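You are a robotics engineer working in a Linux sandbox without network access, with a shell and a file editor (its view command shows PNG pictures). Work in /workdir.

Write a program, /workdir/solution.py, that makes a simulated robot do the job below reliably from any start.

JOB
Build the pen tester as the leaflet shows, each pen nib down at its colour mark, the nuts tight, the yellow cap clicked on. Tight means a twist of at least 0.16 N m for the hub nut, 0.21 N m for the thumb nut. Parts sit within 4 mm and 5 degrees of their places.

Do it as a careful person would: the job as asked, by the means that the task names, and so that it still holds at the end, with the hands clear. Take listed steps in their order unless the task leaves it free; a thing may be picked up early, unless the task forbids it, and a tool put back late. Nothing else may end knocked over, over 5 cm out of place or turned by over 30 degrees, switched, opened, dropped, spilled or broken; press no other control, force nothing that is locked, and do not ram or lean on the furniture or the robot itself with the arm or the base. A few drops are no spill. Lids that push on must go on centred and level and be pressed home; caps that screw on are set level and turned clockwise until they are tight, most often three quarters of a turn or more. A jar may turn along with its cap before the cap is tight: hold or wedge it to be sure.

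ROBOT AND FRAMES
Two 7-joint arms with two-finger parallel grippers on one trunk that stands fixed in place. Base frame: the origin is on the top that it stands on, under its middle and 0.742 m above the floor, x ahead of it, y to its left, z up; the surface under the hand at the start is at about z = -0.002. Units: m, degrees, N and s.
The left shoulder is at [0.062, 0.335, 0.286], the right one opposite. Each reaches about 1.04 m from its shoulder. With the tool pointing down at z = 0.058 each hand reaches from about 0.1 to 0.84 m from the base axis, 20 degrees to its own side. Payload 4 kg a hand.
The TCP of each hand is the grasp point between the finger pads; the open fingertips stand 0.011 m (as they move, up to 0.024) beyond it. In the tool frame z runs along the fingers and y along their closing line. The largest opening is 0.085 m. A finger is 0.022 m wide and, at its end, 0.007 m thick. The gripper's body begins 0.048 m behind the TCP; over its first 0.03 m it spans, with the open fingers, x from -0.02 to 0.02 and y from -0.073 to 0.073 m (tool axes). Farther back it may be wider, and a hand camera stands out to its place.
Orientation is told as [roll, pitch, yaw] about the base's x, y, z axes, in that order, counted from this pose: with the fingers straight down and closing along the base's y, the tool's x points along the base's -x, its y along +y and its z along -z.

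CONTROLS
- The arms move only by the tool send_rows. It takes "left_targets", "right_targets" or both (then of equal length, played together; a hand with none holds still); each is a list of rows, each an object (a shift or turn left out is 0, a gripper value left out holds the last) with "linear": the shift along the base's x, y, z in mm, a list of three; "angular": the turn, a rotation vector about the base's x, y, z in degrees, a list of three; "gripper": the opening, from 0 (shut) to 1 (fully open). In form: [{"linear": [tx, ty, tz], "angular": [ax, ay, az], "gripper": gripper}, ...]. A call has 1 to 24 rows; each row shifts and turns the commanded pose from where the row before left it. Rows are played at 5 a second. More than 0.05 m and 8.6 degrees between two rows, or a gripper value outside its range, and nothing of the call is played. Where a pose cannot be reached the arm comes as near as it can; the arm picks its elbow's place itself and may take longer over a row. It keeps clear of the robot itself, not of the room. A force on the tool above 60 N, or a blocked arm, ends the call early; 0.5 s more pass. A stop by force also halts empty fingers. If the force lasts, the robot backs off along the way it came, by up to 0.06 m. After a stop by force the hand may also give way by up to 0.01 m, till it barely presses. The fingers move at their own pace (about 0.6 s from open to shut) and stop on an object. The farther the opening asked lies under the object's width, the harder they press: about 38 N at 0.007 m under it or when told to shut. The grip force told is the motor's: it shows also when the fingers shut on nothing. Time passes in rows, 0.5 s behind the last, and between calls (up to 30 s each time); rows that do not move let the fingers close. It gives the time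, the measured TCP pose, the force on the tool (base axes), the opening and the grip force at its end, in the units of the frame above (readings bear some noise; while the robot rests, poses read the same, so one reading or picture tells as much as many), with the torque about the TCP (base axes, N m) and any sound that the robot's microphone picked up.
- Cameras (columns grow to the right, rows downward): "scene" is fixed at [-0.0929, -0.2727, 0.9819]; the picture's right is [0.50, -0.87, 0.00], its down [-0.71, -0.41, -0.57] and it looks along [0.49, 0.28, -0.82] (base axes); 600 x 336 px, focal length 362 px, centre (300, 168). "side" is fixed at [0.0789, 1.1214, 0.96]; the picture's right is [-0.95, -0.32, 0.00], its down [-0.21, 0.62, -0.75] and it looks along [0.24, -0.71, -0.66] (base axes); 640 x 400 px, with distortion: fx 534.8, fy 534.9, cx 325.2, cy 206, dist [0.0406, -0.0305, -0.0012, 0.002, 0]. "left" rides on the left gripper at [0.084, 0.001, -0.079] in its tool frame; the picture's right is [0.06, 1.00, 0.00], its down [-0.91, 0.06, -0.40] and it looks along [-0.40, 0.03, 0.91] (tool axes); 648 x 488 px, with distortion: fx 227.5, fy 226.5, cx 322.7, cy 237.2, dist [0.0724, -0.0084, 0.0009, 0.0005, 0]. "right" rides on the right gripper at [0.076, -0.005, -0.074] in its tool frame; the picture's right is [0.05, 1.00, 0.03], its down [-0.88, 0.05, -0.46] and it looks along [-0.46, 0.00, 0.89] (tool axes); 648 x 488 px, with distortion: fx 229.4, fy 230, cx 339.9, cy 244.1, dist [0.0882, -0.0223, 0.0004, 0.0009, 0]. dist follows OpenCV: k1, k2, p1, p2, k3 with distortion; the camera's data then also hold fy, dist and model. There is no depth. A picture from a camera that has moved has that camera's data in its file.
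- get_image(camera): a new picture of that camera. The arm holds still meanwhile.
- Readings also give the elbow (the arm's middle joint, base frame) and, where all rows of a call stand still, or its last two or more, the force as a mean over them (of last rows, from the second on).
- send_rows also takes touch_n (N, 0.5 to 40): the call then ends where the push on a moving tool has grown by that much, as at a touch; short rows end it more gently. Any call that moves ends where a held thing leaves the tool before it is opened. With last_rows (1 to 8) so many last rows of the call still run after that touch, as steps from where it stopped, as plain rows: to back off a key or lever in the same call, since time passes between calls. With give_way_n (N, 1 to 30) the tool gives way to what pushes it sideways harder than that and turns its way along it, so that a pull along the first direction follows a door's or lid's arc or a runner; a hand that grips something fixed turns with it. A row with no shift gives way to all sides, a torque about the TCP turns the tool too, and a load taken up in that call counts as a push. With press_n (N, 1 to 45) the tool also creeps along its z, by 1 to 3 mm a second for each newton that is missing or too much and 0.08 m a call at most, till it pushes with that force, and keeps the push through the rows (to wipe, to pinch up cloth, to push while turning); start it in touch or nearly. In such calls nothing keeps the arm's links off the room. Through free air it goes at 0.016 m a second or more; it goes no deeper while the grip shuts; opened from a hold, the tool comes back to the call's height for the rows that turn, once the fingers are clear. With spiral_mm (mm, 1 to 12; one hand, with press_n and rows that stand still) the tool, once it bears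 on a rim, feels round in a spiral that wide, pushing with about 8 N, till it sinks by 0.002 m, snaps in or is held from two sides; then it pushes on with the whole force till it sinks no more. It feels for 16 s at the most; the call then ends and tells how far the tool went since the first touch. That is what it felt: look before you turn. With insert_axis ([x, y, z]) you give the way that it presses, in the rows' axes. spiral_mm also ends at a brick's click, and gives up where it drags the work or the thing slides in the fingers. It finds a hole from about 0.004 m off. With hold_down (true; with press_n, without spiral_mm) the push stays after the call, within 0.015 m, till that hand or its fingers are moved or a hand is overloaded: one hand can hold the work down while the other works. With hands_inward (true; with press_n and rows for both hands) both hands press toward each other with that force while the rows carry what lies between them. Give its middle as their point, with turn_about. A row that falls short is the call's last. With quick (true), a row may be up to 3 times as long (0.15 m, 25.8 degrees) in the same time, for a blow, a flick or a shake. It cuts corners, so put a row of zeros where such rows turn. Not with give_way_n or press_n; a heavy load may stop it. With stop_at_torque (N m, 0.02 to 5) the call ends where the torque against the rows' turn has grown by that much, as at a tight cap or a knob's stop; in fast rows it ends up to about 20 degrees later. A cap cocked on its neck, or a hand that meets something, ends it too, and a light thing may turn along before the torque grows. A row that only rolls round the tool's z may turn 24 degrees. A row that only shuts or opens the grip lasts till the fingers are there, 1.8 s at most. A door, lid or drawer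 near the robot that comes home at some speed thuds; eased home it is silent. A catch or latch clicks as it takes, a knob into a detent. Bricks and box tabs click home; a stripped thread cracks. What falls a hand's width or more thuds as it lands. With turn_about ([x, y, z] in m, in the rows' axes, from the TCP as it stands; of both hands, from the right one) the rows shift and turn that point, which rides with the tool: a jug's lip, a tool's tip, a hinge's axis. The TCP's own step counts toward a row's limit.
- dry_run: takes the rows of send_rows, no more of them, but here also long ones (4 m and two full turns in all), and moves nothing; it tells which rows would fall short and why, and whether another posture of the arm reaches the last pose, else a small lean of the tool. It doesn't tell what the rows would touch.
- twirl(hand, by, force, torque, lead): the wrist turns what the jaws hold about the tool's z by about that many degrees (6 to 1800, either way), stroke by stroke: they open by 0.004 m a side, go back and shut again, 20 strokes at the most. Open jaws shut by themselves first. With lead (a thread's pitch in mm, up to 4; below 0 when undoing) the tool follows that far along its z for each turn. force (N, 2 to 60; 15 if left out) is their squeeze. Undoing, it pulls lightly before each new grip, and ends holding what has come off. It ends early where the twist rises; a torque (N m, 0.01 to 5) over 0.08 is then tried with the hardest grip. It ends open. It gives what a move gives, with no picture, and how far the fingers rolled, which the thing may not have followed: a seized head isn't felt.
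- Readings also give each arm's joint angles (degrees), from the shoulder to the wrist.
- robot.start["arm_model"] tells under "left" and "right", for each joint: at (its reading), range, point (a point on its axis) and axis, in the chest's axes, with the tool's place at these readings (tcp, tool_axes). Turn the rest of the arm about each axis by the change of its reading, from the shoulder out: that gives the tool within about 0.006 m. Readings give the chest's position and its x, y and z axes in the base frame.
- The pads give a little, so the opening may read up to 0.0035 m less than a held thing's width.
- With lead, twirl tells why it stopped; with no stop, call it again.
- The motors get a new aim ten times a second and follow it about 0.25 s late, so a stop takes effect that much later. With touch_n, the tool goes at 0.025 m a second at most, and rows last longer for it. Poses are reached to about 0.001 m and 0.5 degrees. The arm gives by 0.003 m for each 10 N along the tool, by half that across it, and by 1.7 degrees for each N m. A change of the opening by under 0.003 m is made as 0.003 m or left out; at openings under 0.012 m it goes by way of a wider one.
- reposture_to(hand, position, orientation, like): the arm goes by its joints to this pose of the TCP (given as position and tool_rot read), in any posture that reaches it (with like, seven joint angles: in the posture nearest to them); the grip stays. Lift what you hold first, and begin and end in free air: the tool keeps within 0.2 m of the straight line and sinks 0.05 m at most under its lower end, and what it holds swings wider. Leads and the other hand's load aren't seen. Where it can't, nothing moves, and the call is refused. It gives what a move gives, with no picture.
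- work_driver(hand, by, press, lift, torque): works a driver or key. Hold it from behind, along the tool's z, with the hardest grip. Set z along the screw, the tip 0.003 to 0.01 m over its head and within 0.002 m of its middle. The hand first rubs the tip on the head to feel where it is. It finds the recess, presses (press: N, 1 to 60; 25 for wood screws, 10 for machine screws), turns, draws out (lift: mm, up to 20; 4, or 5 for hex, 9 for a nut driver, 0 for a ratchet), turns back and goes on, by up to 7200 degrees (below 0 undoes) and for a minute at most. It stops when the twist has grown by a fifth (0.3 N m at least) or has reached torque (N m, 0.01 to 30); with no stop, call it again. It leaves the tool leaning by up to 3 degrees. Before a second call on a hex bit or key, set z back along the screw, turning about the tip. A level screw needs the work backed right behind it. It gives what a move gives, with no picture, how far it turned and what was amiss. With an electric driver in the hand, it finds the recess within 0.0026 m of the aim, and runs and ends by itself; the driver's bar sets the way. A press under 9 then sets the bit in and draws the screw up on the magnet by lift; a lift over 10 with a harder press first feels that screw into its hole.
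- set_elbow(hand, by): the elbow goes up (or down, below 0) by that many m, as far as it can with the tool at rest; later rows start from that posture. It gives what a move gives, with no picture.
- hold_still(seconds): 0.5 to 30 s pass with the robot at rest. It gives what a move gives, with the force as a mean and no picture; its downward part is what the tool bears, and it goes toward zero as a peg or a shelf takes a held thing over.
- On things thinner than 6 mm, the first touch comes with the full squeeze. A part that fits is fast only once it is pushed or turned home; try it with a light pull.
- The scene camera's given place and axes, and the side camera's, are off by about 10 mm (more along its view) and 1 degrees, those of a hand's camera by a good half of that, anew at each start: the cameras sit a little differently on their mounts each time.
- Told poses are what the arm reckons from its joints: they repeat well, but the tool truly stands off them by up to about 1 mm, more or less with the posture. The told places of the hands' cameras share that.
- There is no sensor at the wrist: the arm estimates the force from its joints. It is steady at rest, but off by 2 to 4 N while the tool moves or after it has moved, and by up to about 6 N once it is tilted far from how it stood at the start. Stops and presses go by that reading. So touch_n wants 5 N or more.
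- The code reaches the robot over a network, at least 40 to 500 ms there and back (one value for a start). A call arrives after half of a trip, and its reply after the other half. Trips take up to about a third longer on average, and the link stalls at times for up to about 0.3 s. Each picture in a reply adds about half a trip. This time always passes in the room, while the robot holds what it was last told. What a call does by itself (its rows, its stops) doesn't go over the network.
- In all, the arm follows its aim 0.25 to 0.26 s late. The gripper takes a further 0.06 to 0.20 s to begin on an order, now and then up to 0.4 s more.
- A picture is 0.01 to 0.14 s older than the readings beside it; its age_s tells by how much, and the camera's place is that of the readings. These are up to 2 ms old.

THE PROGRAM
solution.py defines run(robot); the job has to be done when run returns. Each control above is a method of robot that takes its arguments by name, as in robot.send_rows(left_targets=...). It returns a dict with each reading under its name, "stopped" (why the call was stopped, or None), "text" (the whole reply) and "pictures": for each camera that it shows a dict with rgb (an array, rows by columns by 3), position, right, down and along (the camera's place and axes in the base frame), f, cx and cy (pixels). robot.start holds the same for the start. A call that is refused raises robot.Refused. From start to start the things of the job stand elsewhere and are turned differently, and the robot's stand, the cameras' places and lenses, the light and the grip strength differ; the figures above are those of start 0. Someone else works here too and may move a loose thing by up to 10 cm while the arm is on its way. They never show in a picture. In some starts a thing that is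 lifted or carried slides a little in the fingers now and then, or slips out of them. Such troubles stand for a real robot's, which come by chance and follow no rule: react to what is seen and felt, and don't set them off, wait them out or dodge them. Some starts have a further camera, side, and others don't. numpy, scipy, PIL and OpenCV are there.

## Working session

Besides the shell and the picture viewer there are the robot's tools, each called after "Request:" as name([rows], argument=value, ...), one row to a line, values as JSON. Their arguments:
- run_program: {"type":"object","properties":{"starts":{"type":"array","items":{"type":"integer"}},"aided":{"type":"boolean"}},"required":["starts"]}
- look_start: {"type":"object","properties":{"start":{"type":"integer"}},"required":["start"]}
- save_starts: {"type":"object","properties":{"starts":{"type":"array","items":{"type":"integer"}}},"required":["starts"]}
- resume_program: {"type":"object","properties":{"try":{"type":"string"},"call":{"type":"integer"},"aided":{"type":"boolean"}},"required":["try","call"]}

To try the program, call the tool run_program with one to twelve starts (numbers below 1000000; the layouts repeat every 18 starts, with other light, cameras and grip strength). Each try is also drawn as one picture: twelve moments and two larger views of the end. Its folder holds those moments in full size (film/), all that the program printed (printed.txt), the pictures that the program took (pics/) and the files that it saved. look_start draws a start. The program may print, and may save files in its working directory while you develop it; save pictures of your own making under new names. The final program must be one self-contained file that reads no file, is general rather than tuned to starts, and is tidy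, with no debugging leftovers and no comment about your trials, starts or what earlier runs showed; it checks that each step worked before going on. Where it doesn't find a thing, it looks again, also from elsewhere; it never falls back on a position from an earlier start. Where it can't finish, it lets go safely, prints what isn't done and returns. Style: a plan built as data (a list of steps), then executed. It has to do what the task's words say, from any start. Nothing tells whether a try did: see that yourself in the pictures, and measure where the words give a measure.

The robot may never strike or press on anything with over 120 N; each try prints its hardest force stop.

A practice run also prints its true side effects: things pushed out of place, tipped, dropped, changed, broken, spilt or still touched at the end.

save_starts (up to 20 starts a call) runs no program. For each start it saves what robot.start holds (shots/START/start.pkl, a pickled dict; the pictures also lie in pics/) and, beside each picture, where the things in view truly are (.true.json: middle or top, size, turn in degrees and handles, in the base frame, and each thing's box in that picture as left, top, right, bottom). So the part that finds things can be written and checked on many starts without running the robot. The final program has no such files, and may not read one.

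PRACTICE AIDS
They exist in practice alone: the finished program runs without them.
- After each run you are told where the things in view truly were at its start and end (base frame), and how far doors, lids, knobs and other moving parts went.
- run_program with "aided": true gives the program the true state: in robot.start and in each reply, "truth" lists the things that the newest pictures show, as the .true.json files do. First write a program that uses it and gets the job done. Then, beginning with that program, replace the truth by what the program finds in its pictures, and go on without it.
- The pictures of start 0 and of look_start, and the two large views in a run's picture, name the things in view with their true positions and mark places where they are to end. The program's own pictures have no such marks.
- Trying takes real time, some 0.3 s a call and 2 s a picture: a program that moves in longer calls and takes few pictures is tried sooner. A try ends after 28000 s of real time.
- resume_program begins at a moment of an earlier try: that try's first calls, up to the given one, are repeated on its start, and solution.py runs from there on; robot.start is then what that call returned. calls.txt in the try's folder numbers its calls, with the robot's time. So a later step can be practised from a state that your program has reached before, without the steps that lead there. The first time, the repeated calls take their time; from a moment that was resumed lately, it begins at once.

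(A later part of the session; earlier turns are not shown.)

View /workdir/view/m.png

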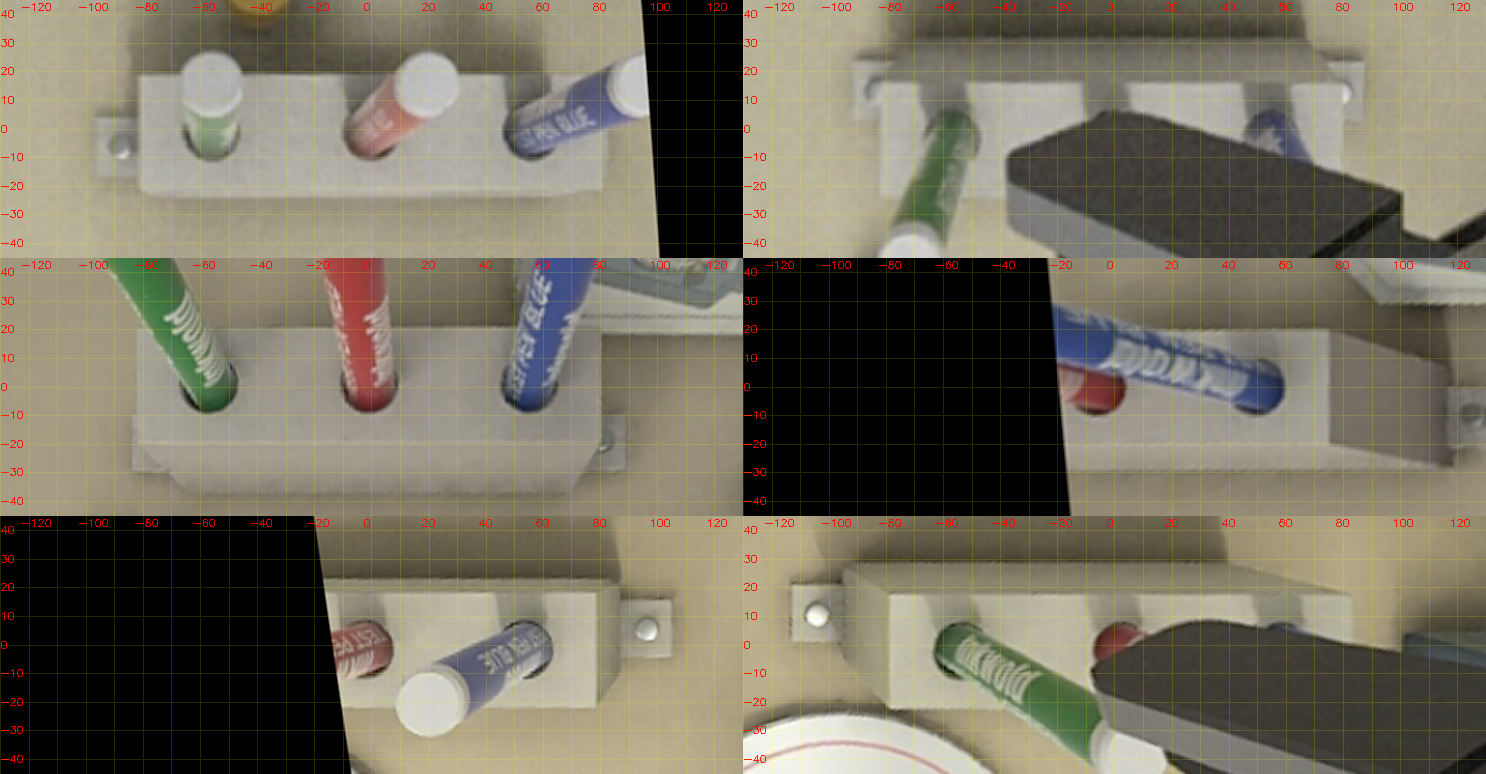

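```bash
cd /workdir && ls -la . src exp runs && cat mk.sh && cat src/00_head.py src/10_geometry.py
```

```text
.:
total 136
drwxr-xr-x 10 agent agent  4096 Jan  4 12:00 .
drwxr-xr-x 22 root  root   4096 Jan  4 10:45 ..
drwxr-xr-x  2 agent agent  4096 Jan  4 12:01 cache
drwxr-xr-x  2 agent agent  4096 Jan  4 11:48 exp
-rw-r--r--  1 agent agent  1929 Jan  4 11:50 fake.py
-rw-r--r--  1 agent agent  3596 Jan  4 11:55 lib.py
-rwxr-xr-x  1 agent agent   128 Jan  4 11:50 mk.sh
-rw-r--r--  1 agent agent   765 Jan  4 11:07 mont.py
-rw-r--r--  1 agent agent  2424 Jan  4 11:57 o1.txt
-rw-r--r--  1 agent agent  2433 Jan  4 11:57 o2.txt
drwxr-xr-x  2 agent agent  4096 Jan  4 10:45 pics
drwxr-xr-x 24 agent agent  4096 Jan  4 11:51 runs
drwxr-xr-x 40 agent agent  4096 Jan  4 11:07 shots
-rw-r--r--  1 agent agent 55721 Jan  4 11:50 solution.py
drwxr-xr-x  2 agent agent  4096 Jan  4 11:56 src
drwxr-xr-x  3 agent agent  4096 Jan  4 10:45 start0
-rw-r--r--  1 agent agent   461 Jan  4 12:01 t.py
-rw-r--r--  1 agent agent   643 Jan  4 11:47 t2.py
-rw-r--r--  1 agent agent   869 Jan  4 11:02 tr.py
-rw-r--r--  1 agent agent   813 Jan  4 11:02 tri0.py
drwxr-xr-x  2 agent agent  4096 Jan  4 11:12 view

exp:
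total 80
drwxr-xr-x  2 agent agent 4096 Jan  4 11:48 .
drwxr-xr-x 10 agent agent 4096 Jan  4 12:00 ..
-rw-r--r--  1 agent agent 2983 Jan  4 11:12 ba.py
-rw-r--r--  1 agent agent 2593 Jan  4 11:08 base.py
-rw-r--r--  1 agent agent 1142 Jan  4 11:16 e1.py
-rw-r--r--  1 agent agent  279 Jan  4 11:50 e10.py
-rw-r--r--  1 agent agent 8540 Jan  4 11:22 e6.py
-rw-r--r--  1 agent agent  908 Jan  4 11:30 e7.py
-rw-r--r--  1 agent agent 9115 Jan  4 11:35 e8.py
-rw-r--r--  1 agent agent  576 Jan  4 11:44 e9.py
-rw-r--r--  1 agent agent 1175 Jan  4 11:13 fix4.pkl
-rw-r--r--  1 agent agent 1413 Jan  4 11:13 ld4.py
-rw-r--r--  1 agent agent 1189 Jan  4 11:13 t1.py
-rw-r--r--  1 agent agent  741 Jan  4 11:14 t2.py
-rw-r--r--  1 agent agent 2606 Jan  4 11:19 t3.py
-rw-r--r--  1 agent agent 1383 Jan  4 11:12 vw.py

runs:
total 96
drwxr-xr-x 24 agent agent 4096 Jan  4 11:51 .
drwxr-xr-x 10 agent agent 4096 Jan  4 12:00 ..
drwxr-xr-x  4 agent agent 4096 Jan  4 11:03 002_start0
drwxr-xr-x  4 agent agent 4096 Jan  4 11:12 004_start3
drwxr-xr-x  4 agent agent 4096 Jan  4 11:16 005_start16
drwxr-xr-x  4 agent agent 4096 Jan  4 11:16 005_start17
drwxr-xr-x  4 agent agent 4096 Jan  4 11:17 005_start3
drwxr-xr-x  4 agent agent 4096 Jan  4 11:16 005_start9
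drwxr-xr-x  4 agent agent 4096 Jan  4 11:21 006_start3
drwxr-xr-x  4 agent agent 4096 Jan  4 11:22 007_start3
drwxr-xr-x  4 agent agent 4096 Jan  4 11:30 008_start3
drwxr-xr-x  4 agent agent 4096 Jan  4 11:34 009_start3
drwxr-xr-x  4 agent agent 4096 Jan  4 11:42 010_start3
drwxr-xr-x  4 agent agent 4096 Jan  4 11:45 011_start18
drwxr-xr-x  4 agent agent 4096 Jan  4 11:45 011_start19
drwxr-xr-x  4 agent agent 4096 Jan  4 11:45 011_start20
drwxr-xr-x  4 agent agent 4096 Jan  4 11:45 011_start23
drwxr-xr-x  4 agent agent 4096 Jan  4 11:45 011_start34
drwxr-xr-x  4 agent agent 4096 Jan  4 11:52 012_start18
drwxr-xr-x  4 agent agent 4096 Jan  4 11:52 012_start20
drwxr-xr-x  4 agent agent 4096 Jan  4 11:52 012_start27
drwxr-xr-x  4 agent agent 4096 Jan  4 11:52 012_start33
drwxr-xr-x  4 agent agent 4096 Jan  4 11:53 012_start34
drwxr-xr-x  4 agent agent 4096 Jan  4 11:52 012_start35

src:
total 84
drwxr-xr-x  2 agent agent  4096 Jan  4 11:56 .
drwxr-xr-x 10 agent agent  4096 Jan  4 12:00 ..
-rw-r--r--  1 agent agent  3328 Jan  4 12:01 00_head.py
-rw-r--r--  1 agent agent  6907 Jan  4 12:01 10_geometry.py
-rw-r--r--  1 agent agent 14820 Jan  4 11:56 20_vision.py
-rw-r--r--  1 agent agent 10620 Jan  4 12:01 30_arm.py
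-rw-r--r--  1 agent agent  9785 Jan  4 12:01 35_part.py
-rw-r--r--  1 agent agent  7931 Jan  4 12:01 40_bench.py
-rw-r--r--  1 agent agent  3740 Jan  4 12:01 45_search.py
-rw-r--r--  1 agent agent  6454 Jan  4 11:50 50_crew.py
-rw-r--r--  1 agent agent  2313 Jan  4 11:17 dev.py
#!/bin/bash
cd /workdir; cat src/[0-9]*.py "$@" src/dev.py > solution.py; python3 -m py_compile solution.py; rm -rf __pycache__
"""Build the write-out pen tester with a two-armed robot."""
import contextlib
import functools
import itertools
import math
from collections import namedtuple

import cv2
import numpy as np
from scipy import fft
from scipy.optimize import least_squares
from scipy.spatial.transform import Rotation

UP = np.array([0.0, 0.0, 1.0])

# ---------------------------------------------------------------------------
# The kit, in metres at its nominal size; the true size is measured on the base.
# ---------------------------------------------------------------------------

# body: (radius, depth of its lower end) for each round section from the top down;
# top, bottom: radii of the circles seen on those faces; grip: how far down the fingers go.
Kind = namedtuple("Kind", "body top bottom colour grip")
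KINDS = {
    "plate": Kind(((0.016, 0.0185), (0.090, 0.024)), (0.0157, 0.0059), (0.090,), "pale", 0.015),
    "bridge": Kind(((0.022, 0.012),), (), (), "pale", 0.0095),
    "pen": Kind(((0.0079, 0.112), (0.004, 0.138)), (0.0079,), (0.001,), "pale", 0.026),
    "pillar": Kind(((0.012, 0.075),), (0.0119, 0.0061), (0.0119, 0.0061), "pale", 0.026),
    "wheel": Kind(((0.020, 0.026),), (0.0151, 0.0054), (0.0151, 0.0054), "black", 0.018),
    "hub nut": Kind(((0.0158, 0.014),), (0.0157, 0.005), (0.0157, 0.005), "orange", 0.0105),
    "thumb nut": Kind(((0.0148, 0.014),), (0.0146, 0.005), (0.0146, 0.005), "black", 0.0105),
    "weight": Kind(((0.014, 0.024),), (0.0131,), (0.014, 0.009), "yellow", 0.018),
    "cap": Kind(((0.009, 0.016),), (0.0078,), (0.009, 0.0045), "yellow", 0.011),
    "bush": Kind(((0.015, 0.010), (0.011, 0.034)), (0.0146, 0.009), (0.0105, 0.0085), "pale", 0.008),
    "bearing": Kind(((0.018, 0.012),), (0.018, 0.0061), (0.018, 0.0061), "pale", 0.0095),
    "pin": Kind(((0.0033, 0.002),), (0.0033,), (), "pale", 0.0),
    "hole": Kind(((0.0119, 0.002),), (0.0119,), (), "pale", 0.0),
}
BASE_SIZE = np.array([0.2987, 0.1987, 0.035])
# Pins on the base, whose y runs toward the leaflet: x, y and the tip's height over the base.
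PINS = {"spindle": (0.0, 0.0, 0.048), "shaft": (0.0862, -0.0698, 0.0352),
        "left stud": (-0.125, 0.0, 0.0998), "right stud": (0.125, 0.0, 0.0998)}
RACK_HALVES = ((0.088, 0.023, 0.052), (0.112, 0.012, 0.007))
RACK_FLOOR = 0.0037
BRIDGE_LENGTH = 0.286
BRIDGE_HOLES = ((-0.125, 0.0059), (-0.078, 0.0119), (-0.040, 0.0119), (0.059, 0.0119), (0.125, 0.0059))

# The robot (m, degrees).
SIDE = {"left": 1.0, "right": -1.0}
SHOULDER = {hand: np.array([0.06, 0.33 * side, 0.2856]) for hand, side in SIDE.items()}
UPPER_ARM, FOREARM, WRIST_TO_TCP, KNUCKLE = 0.4208, 0.3143, 0.3095, 0.0571
JOINT_LOW = np.array([-165, -120, -90, 22, -88, -112, -168])
JOINT_HIGH = np.array([165, 120, 90, 143, 88, 114, 168])
FULL_OPENING = 0.085
TOOL_DOWN = np.diag([-1.0, 1.0, -1.0])
CAMERA = np.array([0.08, 0.0, -0.077])
PAD = 0.011
TRAVEL_GAP = 0.025
APPROACH = 0.04
HOVER = 0.012

TONES = np.array([[1 / 3, 1, 0.5], [1 / 3, -1, 0.5], [1 / 3, 0, -1]], np.float32)
# Brightness, redness and yellowness against the table.
COLOURS = {"pale": (-0.1, -0.04, -0.12), "black": (-1.0, -0.03, -0.12), "yellow": (-0.4, 0.12, 0.45),
           "orange": (-0.4, 0.55, 0.3), "red": (-0.5, 0.75, 0.2), "green": (-0.55, -0.5, 0.0),
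           "blue": (-0.45, -0.17, -0.85), "teal": (-0.6, -0.3, -0.45)}
# ---------------------------------------------------------------------------
# Geometry. A pose is [x, y, z, yaw, tilt]: the TCP's place, the hand's turn
# about the vertical and its lean about the closing line (camera up if > 0).
# ---------------------------------------------------------------------------

def unit(v):
    return v / np.maximum(np.linalg.norm(v, axis=-1, keepdims=True), 1e-12)


def wrap(degrees):
    return (degrees + 180.0) % 360.0 - 180.0


def heading(degrees):
    a = np.radians(degrees)
    return np.stack([np.cos(a), np.sin(a), np.zeros_like(a)], -1)


def bearing(v):
    return np.degrees(np.arctan2(v[..., 1], v[..., 0]))


def turned(yaw, tilt=0.0):
    return Rotation.from_euler("ZY", [yaw, tilt], degrees=True).as_matrix()


def tool_axes(poses):
    ahead, tilt = heading(poses[..., 3]), np.radians(poses[..., 4:5])
    return np.stack([np.sin(tilt) * UP - np.cos(tilt) * ahead, heading(poses[..., 3] + 90),
                     -np.cos(tilt) * UP - np.sin(tilt) * ahead], -1)


def pose_for(point, in_tool, yaw, tilt=0.0):
    """The pose(s) that bring a point of the tool frame to a point of the room."""
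    yaw, tilt = np.broadcast_arrays(np.asarray(yaw, float), np.asarray(tilt, float))
    poses = np.stack([0 * yaw, 0 * yaw, 0 * yaw, yaw, tilt], -1)
    poses[..., :3] = point - np.einsum("...ij,...j->...i", tool_axes(poses), in_tool)
    return poses


def shifted(poses, by):
    poses = np.array(poses, float)
    poses[..., :3] += by
    return poses


def backed(poses, by):
    """The pose(s) drawn back along the fingers."""
    return shifted(poses, -by * tool_axes(poses)[..., 2])


def tip_depth(opening):
    """How far the fingertips stand beyond the TCP at this opening."""
    return 0.0245 - KNUCKLE + math.sqrt(KNUCKLE ** 2 - (opening / 2 - 0.0055) ** 2)


def posture(hand, poses):
    """Elbow-up joint angles, elbow and wrist places, and degrees left to the joints' ends."""
    axes = tool_axes(poses)
    wrist = poses[..., :3] - WRIST_TO_TCP * axes[..., 2]
    reach = wrist - SHOULDER[hand]
    cosine = ((reach ** 2).sum(-1) - UPPER_ARM ** 2 - FOREARM ** 2) / (2 * UPPER_ARM * FOREARM)
    q4 = np.arccos(np.clip(cosine, -1, 1))
    q2 = (np.arctan2(np.hypot(reach[..., 0], reach[..., 1]), reach[..., 2])
          - np.arctan2(FOREARM * np.sin(q4), UPPER_ARM + FOREARM * np.cos(q4)))
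    out, across = heading(bearing(reach)), heading(bearing(reach) + 90)
    elbow = SHOULDER[hand] + UPPER_ARM * (np.sin(q2)[..., None] * out + np.cos(q2)[..., None] * UP)
    along = unit(wrist - elbow)
    m = np.stack([np.cross(across, along), across, along], -2) @ axes
    flip = np.where(m[..., 0, 2] < 0, -1.0, 1.0)
    q5 = SIDE[hand] * np.arctan2(flip * m[..., 1, 2], flip * m[..., 0, 2])
    q6 = flip * np.arccos(np.clip(m[..., 2, 2], -1, 1))
    q7 = SIDE[hand] * np.arctan2(-flip * m[..., 2, 1], flip * m[..., 2, 0])
    q1 = -SIDE[hand] * np.radians(bearing(reach))
    q = np.degrees(np.stack([q1, q2, 0 * q2, q4, q5, q6, q7], -1))
    return q, elbow, wrist, np.minimum(q - JOINT_LOW, JOINT_HIGH - q).min(-1)


def hand_balls(opening):
    """Balls [x, y, z, radius] in the tool frame that fill the gripper, its camera and the wrist."""
    inner, tip = opening / 2, tip_depth(opening)
    half = [(x, inner + 0.0035, tip - 0.0035, 0.0037) for x in (-0.008, -0.003, 0.003, 0.008)]
    half += [(x, inner + 0.0063, tip - back, 0.0066)
             for x in (-0.0055, 0.0055) for back in (0.011, 0.020, 0.029, 0.038)]
    for x in (-0.006, 0.006):
        half += [(x, inner + 0.021, tip - 0.050, 0.011), (1.7 * x, inner + 0.004, tip - 0.052, 0.010)]
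    half += [(0, inner / 2 + 0.040, tip - 0.072, 0.015), (0, 0.056, tip - 0.093, 0.016),
             (0, 0.018, -0.069, 0.021), (-0.044, 0.008, -0.097, 0.017), (0.060, 0.028, -0.152, 0.023)]
    middle = [(0, 0, -back, 0.042) for back in (0.12, 0.16, 0.20, 0.25)]
    middle += [(0, 0, -0.305, 0.056), (0.081, 0, -0.099, 0.026), (0.055, 0, -0.116, 0.012)]
    return np.array(half + [(x, -y, z, r) for x, y, z, r in half] + middle)


def arm_balls(hand, poses, balls):
    """Centres (pose, ball, 3) and radii of the tool's balls and of the arm's links."""
    poses = np.atleast_2d(poses)
    _, elbow, wrist, _ = posture(hand, poses)
    along = np.linspace(0, 0.24, 5)[:, None]
    centres = [poses[:, None, :3] + balls[:, :3] @ tool_axes(poses).transpose(0, 2, 1)]
    centres += [elbow[:, None] + along * unit(end - elbow)[:, None] for end in (wrist, SHOULDER[hand])]
    return np.concatenate(centres, 1), np.concatenate([balls[:, 3], np.tile(np.linspace(0.1, 0.058, 5), 2)])


class Solid:
    """A box whose upright edges are rounded by `radius`; with no width it is a cylinder."""

    def __init__(self, centre, half, radius=0.0, axes=None):
        self.centre, self.half, self.radius = np.array(centre, float), np.array(half, float), radius
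        self.axes = np.eye(3) if axes is None else axes

    @classmethod
    def rod(cls, a, b, radius):
        a, b = np.array(a, float), np.array(b, float)
        axes = turned(bearing(b - a), math.degrees(math.acos(np.clip(unit(b - a)[2], -1, 1))))
        return cls((a + b) / 2, (0, 0, np.linalg.norm(b - a) / 2), radius, axes)

    def distance(self, points):
        q = np.abs((points - self.centre) @ self.axes) - self.half
        side = (np.hypot(np.maximum(q[..., 0], 0), np.maximum(q[..., 1], 0))
                + np.minimum(np.maximum(q[..., 0], q[..., 1]), 0) - self.radius)
        return (np.hypot(np.maximum(side, 0), np.maximum(q[..., 2], 0))
                + np.minimum(np.maximum(side, q[..., 2]), 0))

    @property
    def ceiling(self):
        return self.centre[2] + np.abs(self.axes[2]) @ self.half + self.radius * np.hypot(*self.axes[2, :2])


def clearance(centres, radii, solids, far=0.08):
    """The least gap between each row of balls and the solids, `far` at the most."""
    gap = np.full(centres.shape[:-2], far)
    flat = centres.reshape(-1, *centres.shape[-2:])
    middle = flat.mean(0)
    spread = np.linalg.norm(flat - middle, axis=-1).max(0) + radii
    for solid in solids:
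        near = solid.distance(middle) - spread < far
        if near.any():
            gap = np.minimum(gap, (solid.distance(centres[..., near, :]) - radii[near]).min(-1))
    return gap


def stand_solids():
    """The robot's own fixed parts: the mast and the two arms' feet."""
    solids = [Solid.rod((0, 0, -0.01), (0, 0, 0.05), 0.054), Solid.rod((0, 0, 0.05), (0, 0, 0.09), 0.046),
              Solid((-0.02, 0, 0.103), (0.087, 0.025, 0.019), 0.006),
              Solid.rod((0, 0, 0.1), (-0.15, 0, 0.73), 0.02), Solid.rod((-0.13, 0, 0.73), (-0.13, 0, 1.1), 0.09)]
    for x, y, z in SHOULDER.values():
        solids += [Solid.rod((x, y, 0), (x, y, z + 0.05), 0.052), Solid((x, y, 0), (0.053, 0.053, 0.004)),
                   Solid((x - 0.04, y, 0.06), (0.025, 0.03, 0.06))]
    return solids
```

```bash
cd /workdir && cat src/20_vision.py src/30_arm.py
```

```text
# ---------------------------------------------------------------------------
# Pictures
# ---------------------------------------------------------------------------

def sample(image, pixels):
    """Interpolated values of an image at an array of [column, row] places."""
    flat = pixels.reshape(-1, 2).astype(np.float32)
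    padded = np.concatenate([flat, np.zeros((1024 - len(flat) % 1024, 2), np.float32)]).reshape(-1, 1024, 2)
    values = cv2.remap(image, padded, None, cv2.INTER_LINEAR, borderMode=cv2.BORDER_REPLICATE)
    return values.reshape(-1, *image.shape[2:])[:len(flat)].reshape(pixels.shape[:-1] + image.shape[2:])


class View:
    """A hand camera's picture, with the places of the camera and the tool when it was taken."""

    def __init__(self, picture, arm):
        self.rgb, self.hand, self.fix, self.table_tone = picture["rgb"], arm.hand, arm.camera_fix, arm.table_tone
        self.tcp, self.tool, self.opening = arm.position, arm.axes, arm.opening
        self.focal = np.array([picture["f"], picture.get("fy", picture["f"])], float)
        self.centre = np.array([picture["cx"], picture["cy"]], float)
        self.dist = np.array(picture.get("dist", np.zeros(5)), float)
        self.told_eye = np.array(picture["position"], float)
        told = np.column_stack([picture["right"], picture["down"], picture["along"]])
        self.told_axes = Rotation.from_matrix(told).as_matrix()

    def place(self, fix):
        """The camera's place and axes with a mounting error (shift, turn) taken out."""
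        return self.told_eye + self.told_axes @ fix[:3], self.told_axes @ cv2.Rodrigues(fix[3:])[0]

    @property
    def eye(self):
        return self.place(self.fix)[0]

    def smooth(self):
        return cv2.GaussianBlur(self.rgb.astype(np.float32), (0, 0), 0.7)

    def features(self):
        """Rays (camera axes) and descriptors of small spots that can be recognised elsewhere."""
        sift = cv2.SIFT_create(900, contrastThreshold=0.015, enable_precise_upscale=True)
        spots, codes = sift.detectAndCompute(cv2.cvtColor(self.rgb, cv2.COLOR_RGB2GRAY), None)
        small = [i for i, spot in enumerate(spots) if spot.size < 8]
        if len(small) < 2:
            return None
        return self.rays(np.array([spots[i].pt for i in small])), codes[small]

    def rays(self, pixels):
        matrix = np.array([[self.focal[0], 0, self.centre[0]], [0, self.focal[1], self.centre[1]], [0, 0, 1]])
        flat = cv2.undistortPointsIter(pixels.reshape(-1, 1, 2), matrix, self.dist, None, None, (3, 30, 1e-9))
        return unit(np.column_stack([flat[:, 0], np.ones(len(flat))]))

    def project(self, points):
        eye, axes = self.place(self.fix)
        local = (points - eye) @ axes
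        depth = np.maximum(local[..., 2], 1e-3)
        x, y = np.clip(local[..., 0] / depth, -3, 3), np.clip(local[..., 1] / depth, -3, 3)
        r = np.minimum(x * x + y * y, 2.5)
        k1, k2, p1, p2, k3 = self.dist
        grow = 1 + r * (k1 + r * (k2 + r * k3))
        return self.centre + self.focal * np.stack([x * grow + 2 * p1 * x * y + p2 * (r + 2 * x * x),
                                                    y * grow + p1 * (r + 2 * y * y) + 2 * p2 * x * y], -1)

    def shows(self, points, pixels=None):
        """Which points lie inside the picture and not behind the gripper."""
        pixels = self.project(points) if pixels is None else pixels
        rows, columns = self.rgb.shape[:2]
        seen = ((pixels[..., 0] > 3) & (pixels[..., 0] < columns - 4)
                & (pixels[..., 1] > 3) & (pixels[..., 1] < rows - 4))
        eye, way = (self.eye - self.tcp) @ self.tool, (points - self.eye) @ self.tool
        for face in (-0.012, 0.012):
            share = (face - eye[0]) / np.minimum(way[..., 0], -1e-6)
            out = np.abs(eye[1] + share * way[..., 1]) - self.opening / 2
            up = tip_depth(self.opening) - eye[2] - share * way[..., 2]
            finger = (up > -0.002) & (out > -0.0015) & ((out < 0.015) | (up > 0.032))
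            seen &= ~((share < 1.05) & (finger | (up > 0.06) | ((up > 0.04) & (out > 0.035 - up))))
        return seen

    def tones(self, points):
        """How much brighter, redder and yellower than the table (in logarithms) the points show."""
        return np.log(sample(self.smooth, self.project(points)) + 8) @ TONES - self.table_tone

    def across(self, points, tangents):
        """Pixels of points on edges, and the directions across those edges in the picture."""
        pixels = self.project(points)
        along = unit(self.project(points + 1e-4 * tangents) - pixels)
        return pixels, along[..., ::-1] * [1, -1]

    def edge_score(self, points, tangents):
        """How well outlines (..., point, 3) lie on edges of the picture, from about 0 to 1."""
        pixels, normal = self.across(points, tangents)
        over, along = (np.linalg.norm(sample(self.smooth, pixels + way) - sample(self.smooth, pixels - way), axis=-1)
                       for way in (0.75 * normal, 0.75 * normal[..., ::-1] * [1, -1]))
        seen = self.shows(points, pixels)
        score = seen * (over - along) / (over + along + 15)
        return score.sum(-1) / np.maximum(seen.sum(-1), 0.6 * seen.shape[-1])

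    def find_edges(self, points, tangents, reach):
        """The best edge within `reach` pixels across each point: pixels, normals and weights."""
        pixels, normal = self.across(points, tangents)
        steps = np.arange(-reach - 1, reach + 1.01, 0.5)
        profile = sample(self.smooth, pixels[:, None] + steps[:, None] * normal[:, None])
        slope = np.linalg.norm(profile[:, 2:] - profile[:, :-2], axis=-1)
        before, here, after = slope[:, :-2], slope[:, 1:-1], slope[:, 2:]
        peaks = here * (here >= before) * (here > after)
        best = np.arange(len(points)), np.argmax(np.sqrt(peaks) * np.exp(-0.5 * (steps[2:-2] / reach) ** 2), 1)
        bend = np.minimum(before - 2 * here + after, -1e-6)[best]
        offset = steps[2:-2][best[1]] + np.clip(0.25 * (before - after)[best] / bend, -0.5, 0.5)
        weight = peaks[best] ** 2 / (peaks[best] ** 2 + 100) * self.shows(points, pixels)
        return pixels + offset[:, None] * normal, normal, weight


def circle(centre, radius, axes=None, count=48):
    """Points and tangents of a circle, level unless axes are given."""
    axes = np.eye(3) if axes is None else axes
    angles = np.linspace(0, 360, count, endpoint=False)
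    return centre + radius * heading(angles) @ axes.T, heading(angles + 90) @ axes.T


def segment(a, b, count=24):
    return a + np.linspace(0.04, 0.96, count)[:, None] * (b - a), np.tile(unit(b - a), (count, 1))


def joined(outlines):
    return tuple(np.concatenate(arrays) for arrays in zip(*outlines))


def rectangle(centre, axes, length, width):
    corners = centre + np.array([[1, 1, 0], [-1, 1, 0], [-1, -1, 0], [1, -1, 0]]) * [length / 2, width / 2, 0] @ axes.T
    return joined(segment(a, b, count) for a, b, count in zip(corners, np.roll(corners, -1, 0), (48, 24, 48, 24)))


def hidden(eye, points, solids):
    """Which points the solids hide from the eye(s)."""
    way = eye - points
    trail = points + np.linspace(0.03, 0.75, 25).reshape(-1, *[1] * way.ndim) ** 1.5 * way
    covered = np.zeros(way.shape[:-1], bool)
    beads = trail.reshape(len(trail), -1, 3)
    middles = beads.mean(1)
    spread = np.linalg.norm(beads - middles[:, None], axis=-1).max(1)
    for solid in solids:
        near = solid.distance(middles) < spread
        if near.any():
            covered |= solid.distance(trail[near]).min(0) < 0
    return covered


def fit_outline(views, outline, guess, spread, reaches=(4, 2, 1.5), solids=()):
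    """Fit outline(parameters, eye) -> (points, tangents) to the pictures' edges.

    `spread` tells how far each parameter may be from its guess. Returns the parameters and the
    share of the visible outline that lies on edges.
    """
    guess, spread = np.array(guess, float), np.array(spread, float)
    clear = [~hidden(view.eye, outline(guess, view.eye)[0], solids) for view in views]
    x, unity = np.zeros(len(guess)), np.eye(len(guess))
    for reach in reaches:
        edges = [view.find_edges(*outline(guess + x * spread, view.eye), reach) for view in views]
        weight = np.concatenate([edge[2] * free for edge, free in zip(edges, clear)])

        def misses(at):
            return np.concatenate([((view.project(outline(guess + at * spread, view.eye)[0]) - pixels) * normal).sum(1)
                                   for view, (pixels, normal, _) in zip(views, edges)])

        miss = misses(x)
        slopes = np.column_stack([(misses(x + 0.01 * e) - miss) / 0.01 for e in unity])
        step = np.zeros(len(x))
        for soft in np.geomspace(reach, 0.4, 6):
            trust = weight / (1 + ((miss + slopes @ step) / soft) ** 2)
            step = -np.linalg.solve(slopes.T * trust @ slopes + unity, slopes.T @ (trust * miss) + x)
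        x += step
    seen = sum((view.shows(outline(guess + x * spread, view.eye)[0]) & free).sum() for view, free in zip(views, clear))
    return guess + x * spread, (weight * (np.abs(misses(x)) < 0.8)).sum() / max(seen, 0.4 * len(clear[0]))


def match_spots(views):
    """Spots that two views share: the two views' numbers and the ray in each camera's axes."""
    found = []
    for (i, a), (j, b) in itertools.combinations(enumerate(views), 2):
        if a.features is None or b.features is None or np.linalg.norm(a.told_eye - b.told_eye) < 0.04:
            continue
        pairs = [(m.queryIdx, m.trainIdx) for m, rival in cv2.BFMatcher().knnMatch(a.features[1], b.features[1], 2)
                 if m.distance < 0.75 * rival.distance]
        first, second = np.array(pairs, int).reshape(-1, 2).T
        ray_a, ray_b = a.features[0][first], b.features[0][second]
        spots, gap, angle = meet(a.told_eye, ray_a @ a.told_axes.T, b.told_eye, ray_b @ b.told_axes.T)
        good = ((np.abs(gap) < 0.03) & (angle > 0.12) & (np.abs(spots[:, 2] - 0.13) < 0.2)
                & a.shows(spots) & b.shows(spots))
        found.append((np.full(good.sum(), i), np.full(good.sum(), j), ray_a[good], ray_b[good]))
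    return joined(found)


def meet(eye_a, ray_a, eye_b, ray_b):
    """Where pairs of rays pass nearest, the gap between them there, and the sine of their angle."""
    normal = np.cross(ray_a, ray_b)
    angle = np.maximum(np.linalg.norm(normal, axis=-1), 1e-6)
    apart = eye_b - eye_a
    far = (np.cross(apart, ray_b) * normal).sum(-1) / angle ** 2
    return eye_a + far[:, None] * ray_a, (apart * normal).sum(-1) / angle, angle


def calibrate(views):
    """Find both cameras' mounting errors from shared spots. Returns the spots' places."""
    first, second, ray_a, ray_b = match_spots(views)
    slots = {hand: slice(6 * n, 6 * n + 6) for n, hand in enumerate(SIDE)}

    def sights(x):
        eyes, axes = map(np.array, zip(*(view.place(x[slots[view.hand]]) for view in views)))
        return (eyes[first], np.einsum("nij,nj->ni", axes[first], ray_a),
                eyes[second], np.einsum("nij,nj->ni", axes[second], ray_b))

    def misses(x, soft):
        gap = meet(*sights(x))[1] / soft
        return np.concatenate([np.sign(gap) * np.sqrt(np.log1p(gap * gap)) * soft / 0.001, x / 0.008])

    x = np.zeros(12)
    for soft in (0.01, 0.003, 0.001):
        x = least_squares(misses, x, args=(soft,), x_scale=1e-3, ftol=1e-4).x
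    for view in views:
        view.fix[:] = x[slots[view.hand]]
    spots, gap, angle = meet(*sights(x))
    return spots[(np.abs(gap) < 0.0012) & (angle > 0.2)]


def balance(views):
    """Find the table's colour in each camera from the ground before the robot."""
    ground = Grid((0.25, 0), (0.2, 0.45), 0.03).cells(0.0)
    for hand in SIDE:
        own = [view for view in views if view.hand == hand]
        own[0].table_tone += np.median(np.concatenate([view.tones(ground)[view.shows(ground)] for view in own]), 0)


class Grid:
    """A level patch of the room, cut into cells, into which pictures are redrawn as seen from above."""

    def __init__(self, centre, half, step, axes=None):
        self.centre, self.step = np.array([centre[0], centre[1], 0.0]), step
        self.axes = np.eye(3) if axes is None else axes
        self.size = tuple(8 * math.ceil(reach / step / 4) for reach in half)

    def points(self, columns, rows, z):
        x, y = (columns - (self.size[0] - 1) / 2) * self.step, (rows - (self.size[1] - 1) / 2) * self.step
        return self.centre + np.stack([x, y, 0 * x + z], -1) @ self.axes.T

    def cells(self, z, every=1):
        return self.points(*np.meshgrid(*(np.arange((every - 1) / 2, n, every) for n in self.size)), z)

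    def redraw(self, view, z):
        """The picture laid onto the plane at height z, and its pixels per metre (0 where it shows nothing)."""
        points = self.cells(z, 4)
        pixels, way = view.project(points), view.eye - points
        detail = view.shows(points, pixels) * view.focal[0] * np.maximum(way[..., 2], 0) / (way ** 2).sum(-1)
        pixels, detail = (cv2.resize(a.astype(np.float32), self.size) for a in (pixels, detail))
        return cv2.remap(view.smooth, pixels, None, cv2.INTER_LINEAR, borderMode=cv2.BORDER_REPLICATE), detail

    def tones(self, views, z):
        """The median tones of all views at each cell."""
        layers = []
        for view in views:
            image, detail = self.redraw(view, z)
            layers.append(np.where(detail[..., None] > 50, np.log(image + 8) @ TONES - view.table_tone, np.inf))
        layers = np.sort(layers, 0)
        middle = np.take_along_axis(layers, np.isfinite(layers).sum(0)[None] // 2, 0)[0]
        return np.where(np.isfinite(middle), middle, 0).astype(np.float32)

    def edges(self, view, z):
        """The spectrum of the edge directions on the plane at height z, taken as complex doubled angles."""
        image, detail = self.redraw(view, z)
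        image = cv2.GaussianBlur(image, (0, 0), 0.6)
        dx, dy = (cv2.Scharr(image, -1, *order, scale=1 / 32) for order in ((1, 0), (0, 1)))
        xx, yy, xy = (np.einsum("ijk,ijk->ij", a, b) for a, b in ((dx, dx), (dy, dy), (dx, dy)))
        return fft.fft2((xx - yy + 2j * xy) * (detail > 50) / (xx + yy + 30))

    def matches(self, edges, points, tangents):
        """How well an outline about the origin fits the edge directions when moved to each cell."""
        columns, rows = ((points @ self.axes)[:, :2] / self.step).round().astype(int).T
        doubled = -((tangents @ self.axes)[:, :2] @ [1, 1j]) ** 2
        kernel = np.zeros(edges.shape, np.complex64)
        np.add.at(kernel, (rows, columns), doubled / np.abs(doubled).sum())
        return fft.ifft2(edges * fft.fft2(kernel).conj()).real
# ---------------------------------------------------------------------------
# Moving one arm
# ---------------------------------------------------------------------------

class Setback(Exception):
    """An action did not work; the step may be tried again."""


def straight(a, b, step=0.015, turn=6.0):
    """Poses on the straight way from a (left out) to b."""
    way = np.array(b, float) - a
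    way[3] = wrap(way[3])
    count = max(1, math.ceil(max(np.linalg.norm(way[:3]) / step, np.linalg.norm(way[3:]) / turn)))
    return a + np.linspace(0, 1, count + 1)[1:, None] * way


def to_polar(hand, pose):
    """A pose as seen from the shoulder: bearing, radius, height, the wrist's twist and tilt."""
    out = pose[:3] - SHOULDER[hand]
    twist = wrap(pose[3] - bearing(out) - 180)
    joint = -SIDE[hand] * posture(hand, pose)[0][6]
    return np.array([bearing(out), np.hypot(*out[:2]), pose[2], joint + wrap(twist - joint), pose[4]])


def from_polar(hand, polar):
    poses = np.array(polar, float)
    poses[..., 3] = wrap(poses[..., 3] + poses[..., 0] + 180)
    poses[..., :2] = (SHOULDER[hand] + poses[..., 1:2] * heading(poses[..., 0]))[..., :2]
    return poses


def swing(hand, stops, fineness=1):
    """Poses through the given polar stops, close enough together to be played as rows."""
    poses = []
    for a, b in itertools.pairwise(np.array(stops, float)):
        way = b - a
        length = math.hypot(math.radians(way[0]) * max(a[1], b[1]), way[1], way[2])
        turn = max(math.hypot(way[0] + way[3], way[4]), abs(way[0]), abs(way[3]))
        count = max(not poses, math.ceil(fineness * max(length / 0.035, turn / 8.0) - 1e-6))
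        poses.append(from_polar(hand, a + np.linspace(0, 1, count + 1)[1:, None] * way))
    return np.concatenate(poses)


class Way:
    """The search for a route of one arm from one pose to another."""

    SPAN = np.array([40, 0.2, 0.2, 90, 25])

    def __init__(self, hand, start, goal, balls, solids):
        self.hand, self.balls, self.solids, self.ends = hand, balls, solids, np.array([start, goal])
        self.first, self.last = to_polar(hand, start), to_polar(hand, goal)
        self.end_gaps = clearance(*arm_balls(hand, self.ends, balls), solids)
        self.least_slack = min(0.0, posture(hand, self.ends)[3].min()) - 1.0

    def clear(self, stops, share):
        """Whether the stops can be passed with that share of the travel gap, or less near a tight end."""
        poses = swing(self.hand, stops, 3)
        if posture(self.hand, poses)[3].min() < self.least_slack:
            return False
        away = np.linalg.norm((poses[:, None] - self.ends)[..., :3], axis=-1)
        near_ends = self.end_gaps - (1 - 0.8 * share) * np.abs(self.end_gaps) + 0.1 * share * away - 0.0005
        gaps = clearance(*arm_balls(self.hand, poses, self.balls), self.solids, TRAVEL_GAP)
        return (gaps >= np.minimum(share * TRAVEL_GAP, near_ends.min(1))).all()

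    def plain(self, lowest):
        """The lowest clear route that goes up, across at `lowest` or higher, and down."""
        for share, height in itertools.product((1.0, 0.5), np.arange(lowest, max(0.47, lowest + 0.01), 0.03)):
            up, over = (np.array([*p[:2], max(p[2], height), *p[3:]]) for p in (self.first, self.last))
            vias = [[], [[*up[:3], *over[3:]]], [[*over[:3], *up[3:]]]]
            vias += [[[p[0], radius, *p[2:4], 0] for p in (up, over)] for radius in (0.3, 0.42) if share < 1]
            for via in vias:
                if self.clear(stops := [self.first, up, *via, over, self.last], share):
                    return swing(self.hand, stops)
        return None

    def winding(self):
        """A route out of tight corners, from two random trees that grow toward each other."""
        rng, trees = np.random.default_rng(0), ([[self.first]], [[self.last]])

        def nearest(tree, stop):
            return tree[np.linalg.norm(([path[-1] for path in tree] - stop) / self.SPAN, axis=1).argmin()]

        for side in 800 * (0, 1):
            aim = rng.uniform(np.minimum(self.first, self.last) - self.SPAN,
                              np.maximum(self.first, self.last) + self.SPAN)
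            path = nearest(trees[side], aim)
            stop = path[-1] + self.SPAN * unit((aim - path[-1]) / self.SPAN * (rng.random(5) < 0.6)) * rng.uniform(0.05, 0.6)
            if self.clear([path[-1], stop], 0.5):
                trees[side].append([*path, stop])
                rest = nearest(trees[1 - side], stop)
                if self.clear([stop, rest[-1]], 0.5):
                    return swing(self.hand, self.shortened([*path, stop, *rest[::-1]][::1 - 2 * side]))
        return None

    def shortened(self, stops):
        if len(stops) < 3:
            return stops
        skip = next((n for n in range(len(stops) - 1, 1, -1) if self.clear([stops[0], stops[n]], 0.5)), 1)
        return [stops[0], *self.shortened(stops[skip:])]


class Arm:
    """One arm. `pose` is where it was last told to be, `held` the part in its fingers, in the tool frame."""

    def __init__(self, robot, hand):
        self.robot, self.hand, self.reply = robot, hand, robot.start
        self.camera_fix, self.table_tone = np.zeros(6), np.zeros(3, np.float32)
        self.held, self.heard = None, []
        self.resync()

    def read(self, name):
        return np.array(self.reply[f"{self.hand}_{name}"], float)

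    @property
    def position(self):
        return self.read("position")

    @property
    def axes(self):
        return Rotation.from_euler("xyz", self.read("tool_rot"), degrees=True).as_matrix() @ TOOL_DOWN

    @property
    def opening(self):
        return float(self.read("grip_width"))

    def balls(self):
        return np.concatenate([hand_balls(self.opening), *([self.held.balls()] if self.held else [])])

    def to_room(self, part):
        return part.put(self.position + self.axes @ part.top, self.axes @ part.axes)

    def to_tool(self, part):
        return part.put((part.top - self.position) @ self.axes, self.axes.T @ part.axes)

    def spans(self, part):
        """Whether the fingers stand as far apart as the part is wide."""
        return -0.0045 < self.opening - 2 * part.radius < 0.003

    def resync(self):
        """Take the measured pose for the commanded one, as after a call that stopped by itself."""
        _, tilt, yaw = self.read("tool_rot")
        self.pose, self.aim_axes = np.array([*self.position, yaw, tilt]), self.axes

    def call(self, name, **arguments):
        try:
            self.reply = getattr(self.robot, name)(**arguments)
        except self.robot.Refused as refusal:
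            raise Setback(f"{name} was refused: {refusal}") from None
        self.heard.append(str(self.reply.get("heard")))
        if self.held and self.opening < 2 * self.held.radius - 0.005:
            self.resync()
            raise Setback(f"the {self.held.kind} slipped out of the fingers")

    def send(self, rows, **options):
        self.call("send_rows", **{f"{self.hand}_targets": rows}, **options)

    def rows_to(self, poses):
        """Rows in whole tenths of a millimetre, which is as finely as the robot takes them."""
        places = (1000 * np.concatenate([self.pose[None, :3], poses[:, :3]])).round(1)
        rows, aim = [], Rotation.from_matrix(self.aim_axes)
        for shift, axes in zip(np.diff(places, axis=0), tool_axes(poses)):
            turn = (Rotation.from_matrix(axes) * aim.inv()).as_rotvec(degrees=True).round(2)
            aim = Rotation.from_rotvec(turn, degrees=True) * aim
            rows.append({"linear": shift.round(1).tolist(), "angular": turn.tolist()})
        return rows

    def play(self, poses, opening=None, **options):
        """Go through the poses. False if the arm was stopped or fell short."""
        for first in range(0, len(poses), 24):
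            part = poses[first:first + 24]
            rows = self.rows_to(part)
            if opening is not None and first == 0:
                rows[0]["gripper"] = min(1.0, opening / FULL_OPENING)
            self.send(rows, **options)
            if not self.arrived(part[-1]):
                return False
        return True

    def arrived(self, pose):
        if self.reply["stopped"] or np.linalg.norm(self.position - pose[:3]) > 0.006:
            self.resync()
            return False
        self.pose, self.aim_axes = pose.copy(), tool_axes(pose)
        return True

    def line(self, pose, step=0.015, **options):
        return self.play(straight(self.pose, pose, step), **options)

    def set_opening(self, opening):
        self.send([{"gripper": min(1.0, opening / FULL_OPENING)}])

    def press(self, force, **options):
        self.send([{}] * 5, press_n=force, **options)
        self.resync()

    def raise_elbow(self, solids):
        """Twisting the wrist swings the elbow out. Put it back up, at a height where the hand has room to sway."""
        joints, elbow, _, _ = posture(self.hand, self.pose)
        change = np.abs(joints - self.read("joint angles")).max()
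        if np.linalg.norm(elbow - self.read("elbow")) < 0.07 and change < 50:
            return
        poses = np.linspace(self.pose, shifted(self.pose, 0.09 * UP), 7)
        gaps = clearance(*arm_balls(self.hand, poses, self.balls()), solids)
        open_way = np.logical_and.accumulate((posture(self.hand, poses)[3] > 0) & (gaps > 0.005))
        for pose in poses[open_way & (gaps > min(0.012 + 0.022 * (change / 50) ** 2, 0.075))][:1]:
            raised = pose[2] > self.pose[2]
            if raised and not self.line(pose, 0.03):
                raise Setback("the arm was stopped on its way")
            self.call("reposture_to", hand=self.hand, position=pose[:3].tolist(), like=joints.tolist(),
                      orientation=[0.0, float(pose[4]), float(wrap(pose[3]))])
            if not self.arrived(pose) or raised and not self.line(poses[0], 0.03):
                raise Setback("the arm was stopped on its way")

    def follow(self, route, solids, opening=None):
        twists = np.array([to_polar(self.hand, pose)[3] for pose in (self.pose, *route)])
        turned_by = np.cumsum(np.abs(np.diff(twists)))
        legs = math.ceil(turned_by[-1] / 150 + 1e-6)
        for leg in np.split(route, np.searchsorted(turned_by, np.arange(1, legs) * turned_by[-1] / legs)):
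            if not self.play(leg, opening):
                raise Setback(f"the arm was stopped on its way ({self.reply['stopped']})")
            self.raise_elbow(solids)

    def picture(self):
        return View(self.robot.get_image(camera=self.hand)["pictures"][self.hand], self)
```

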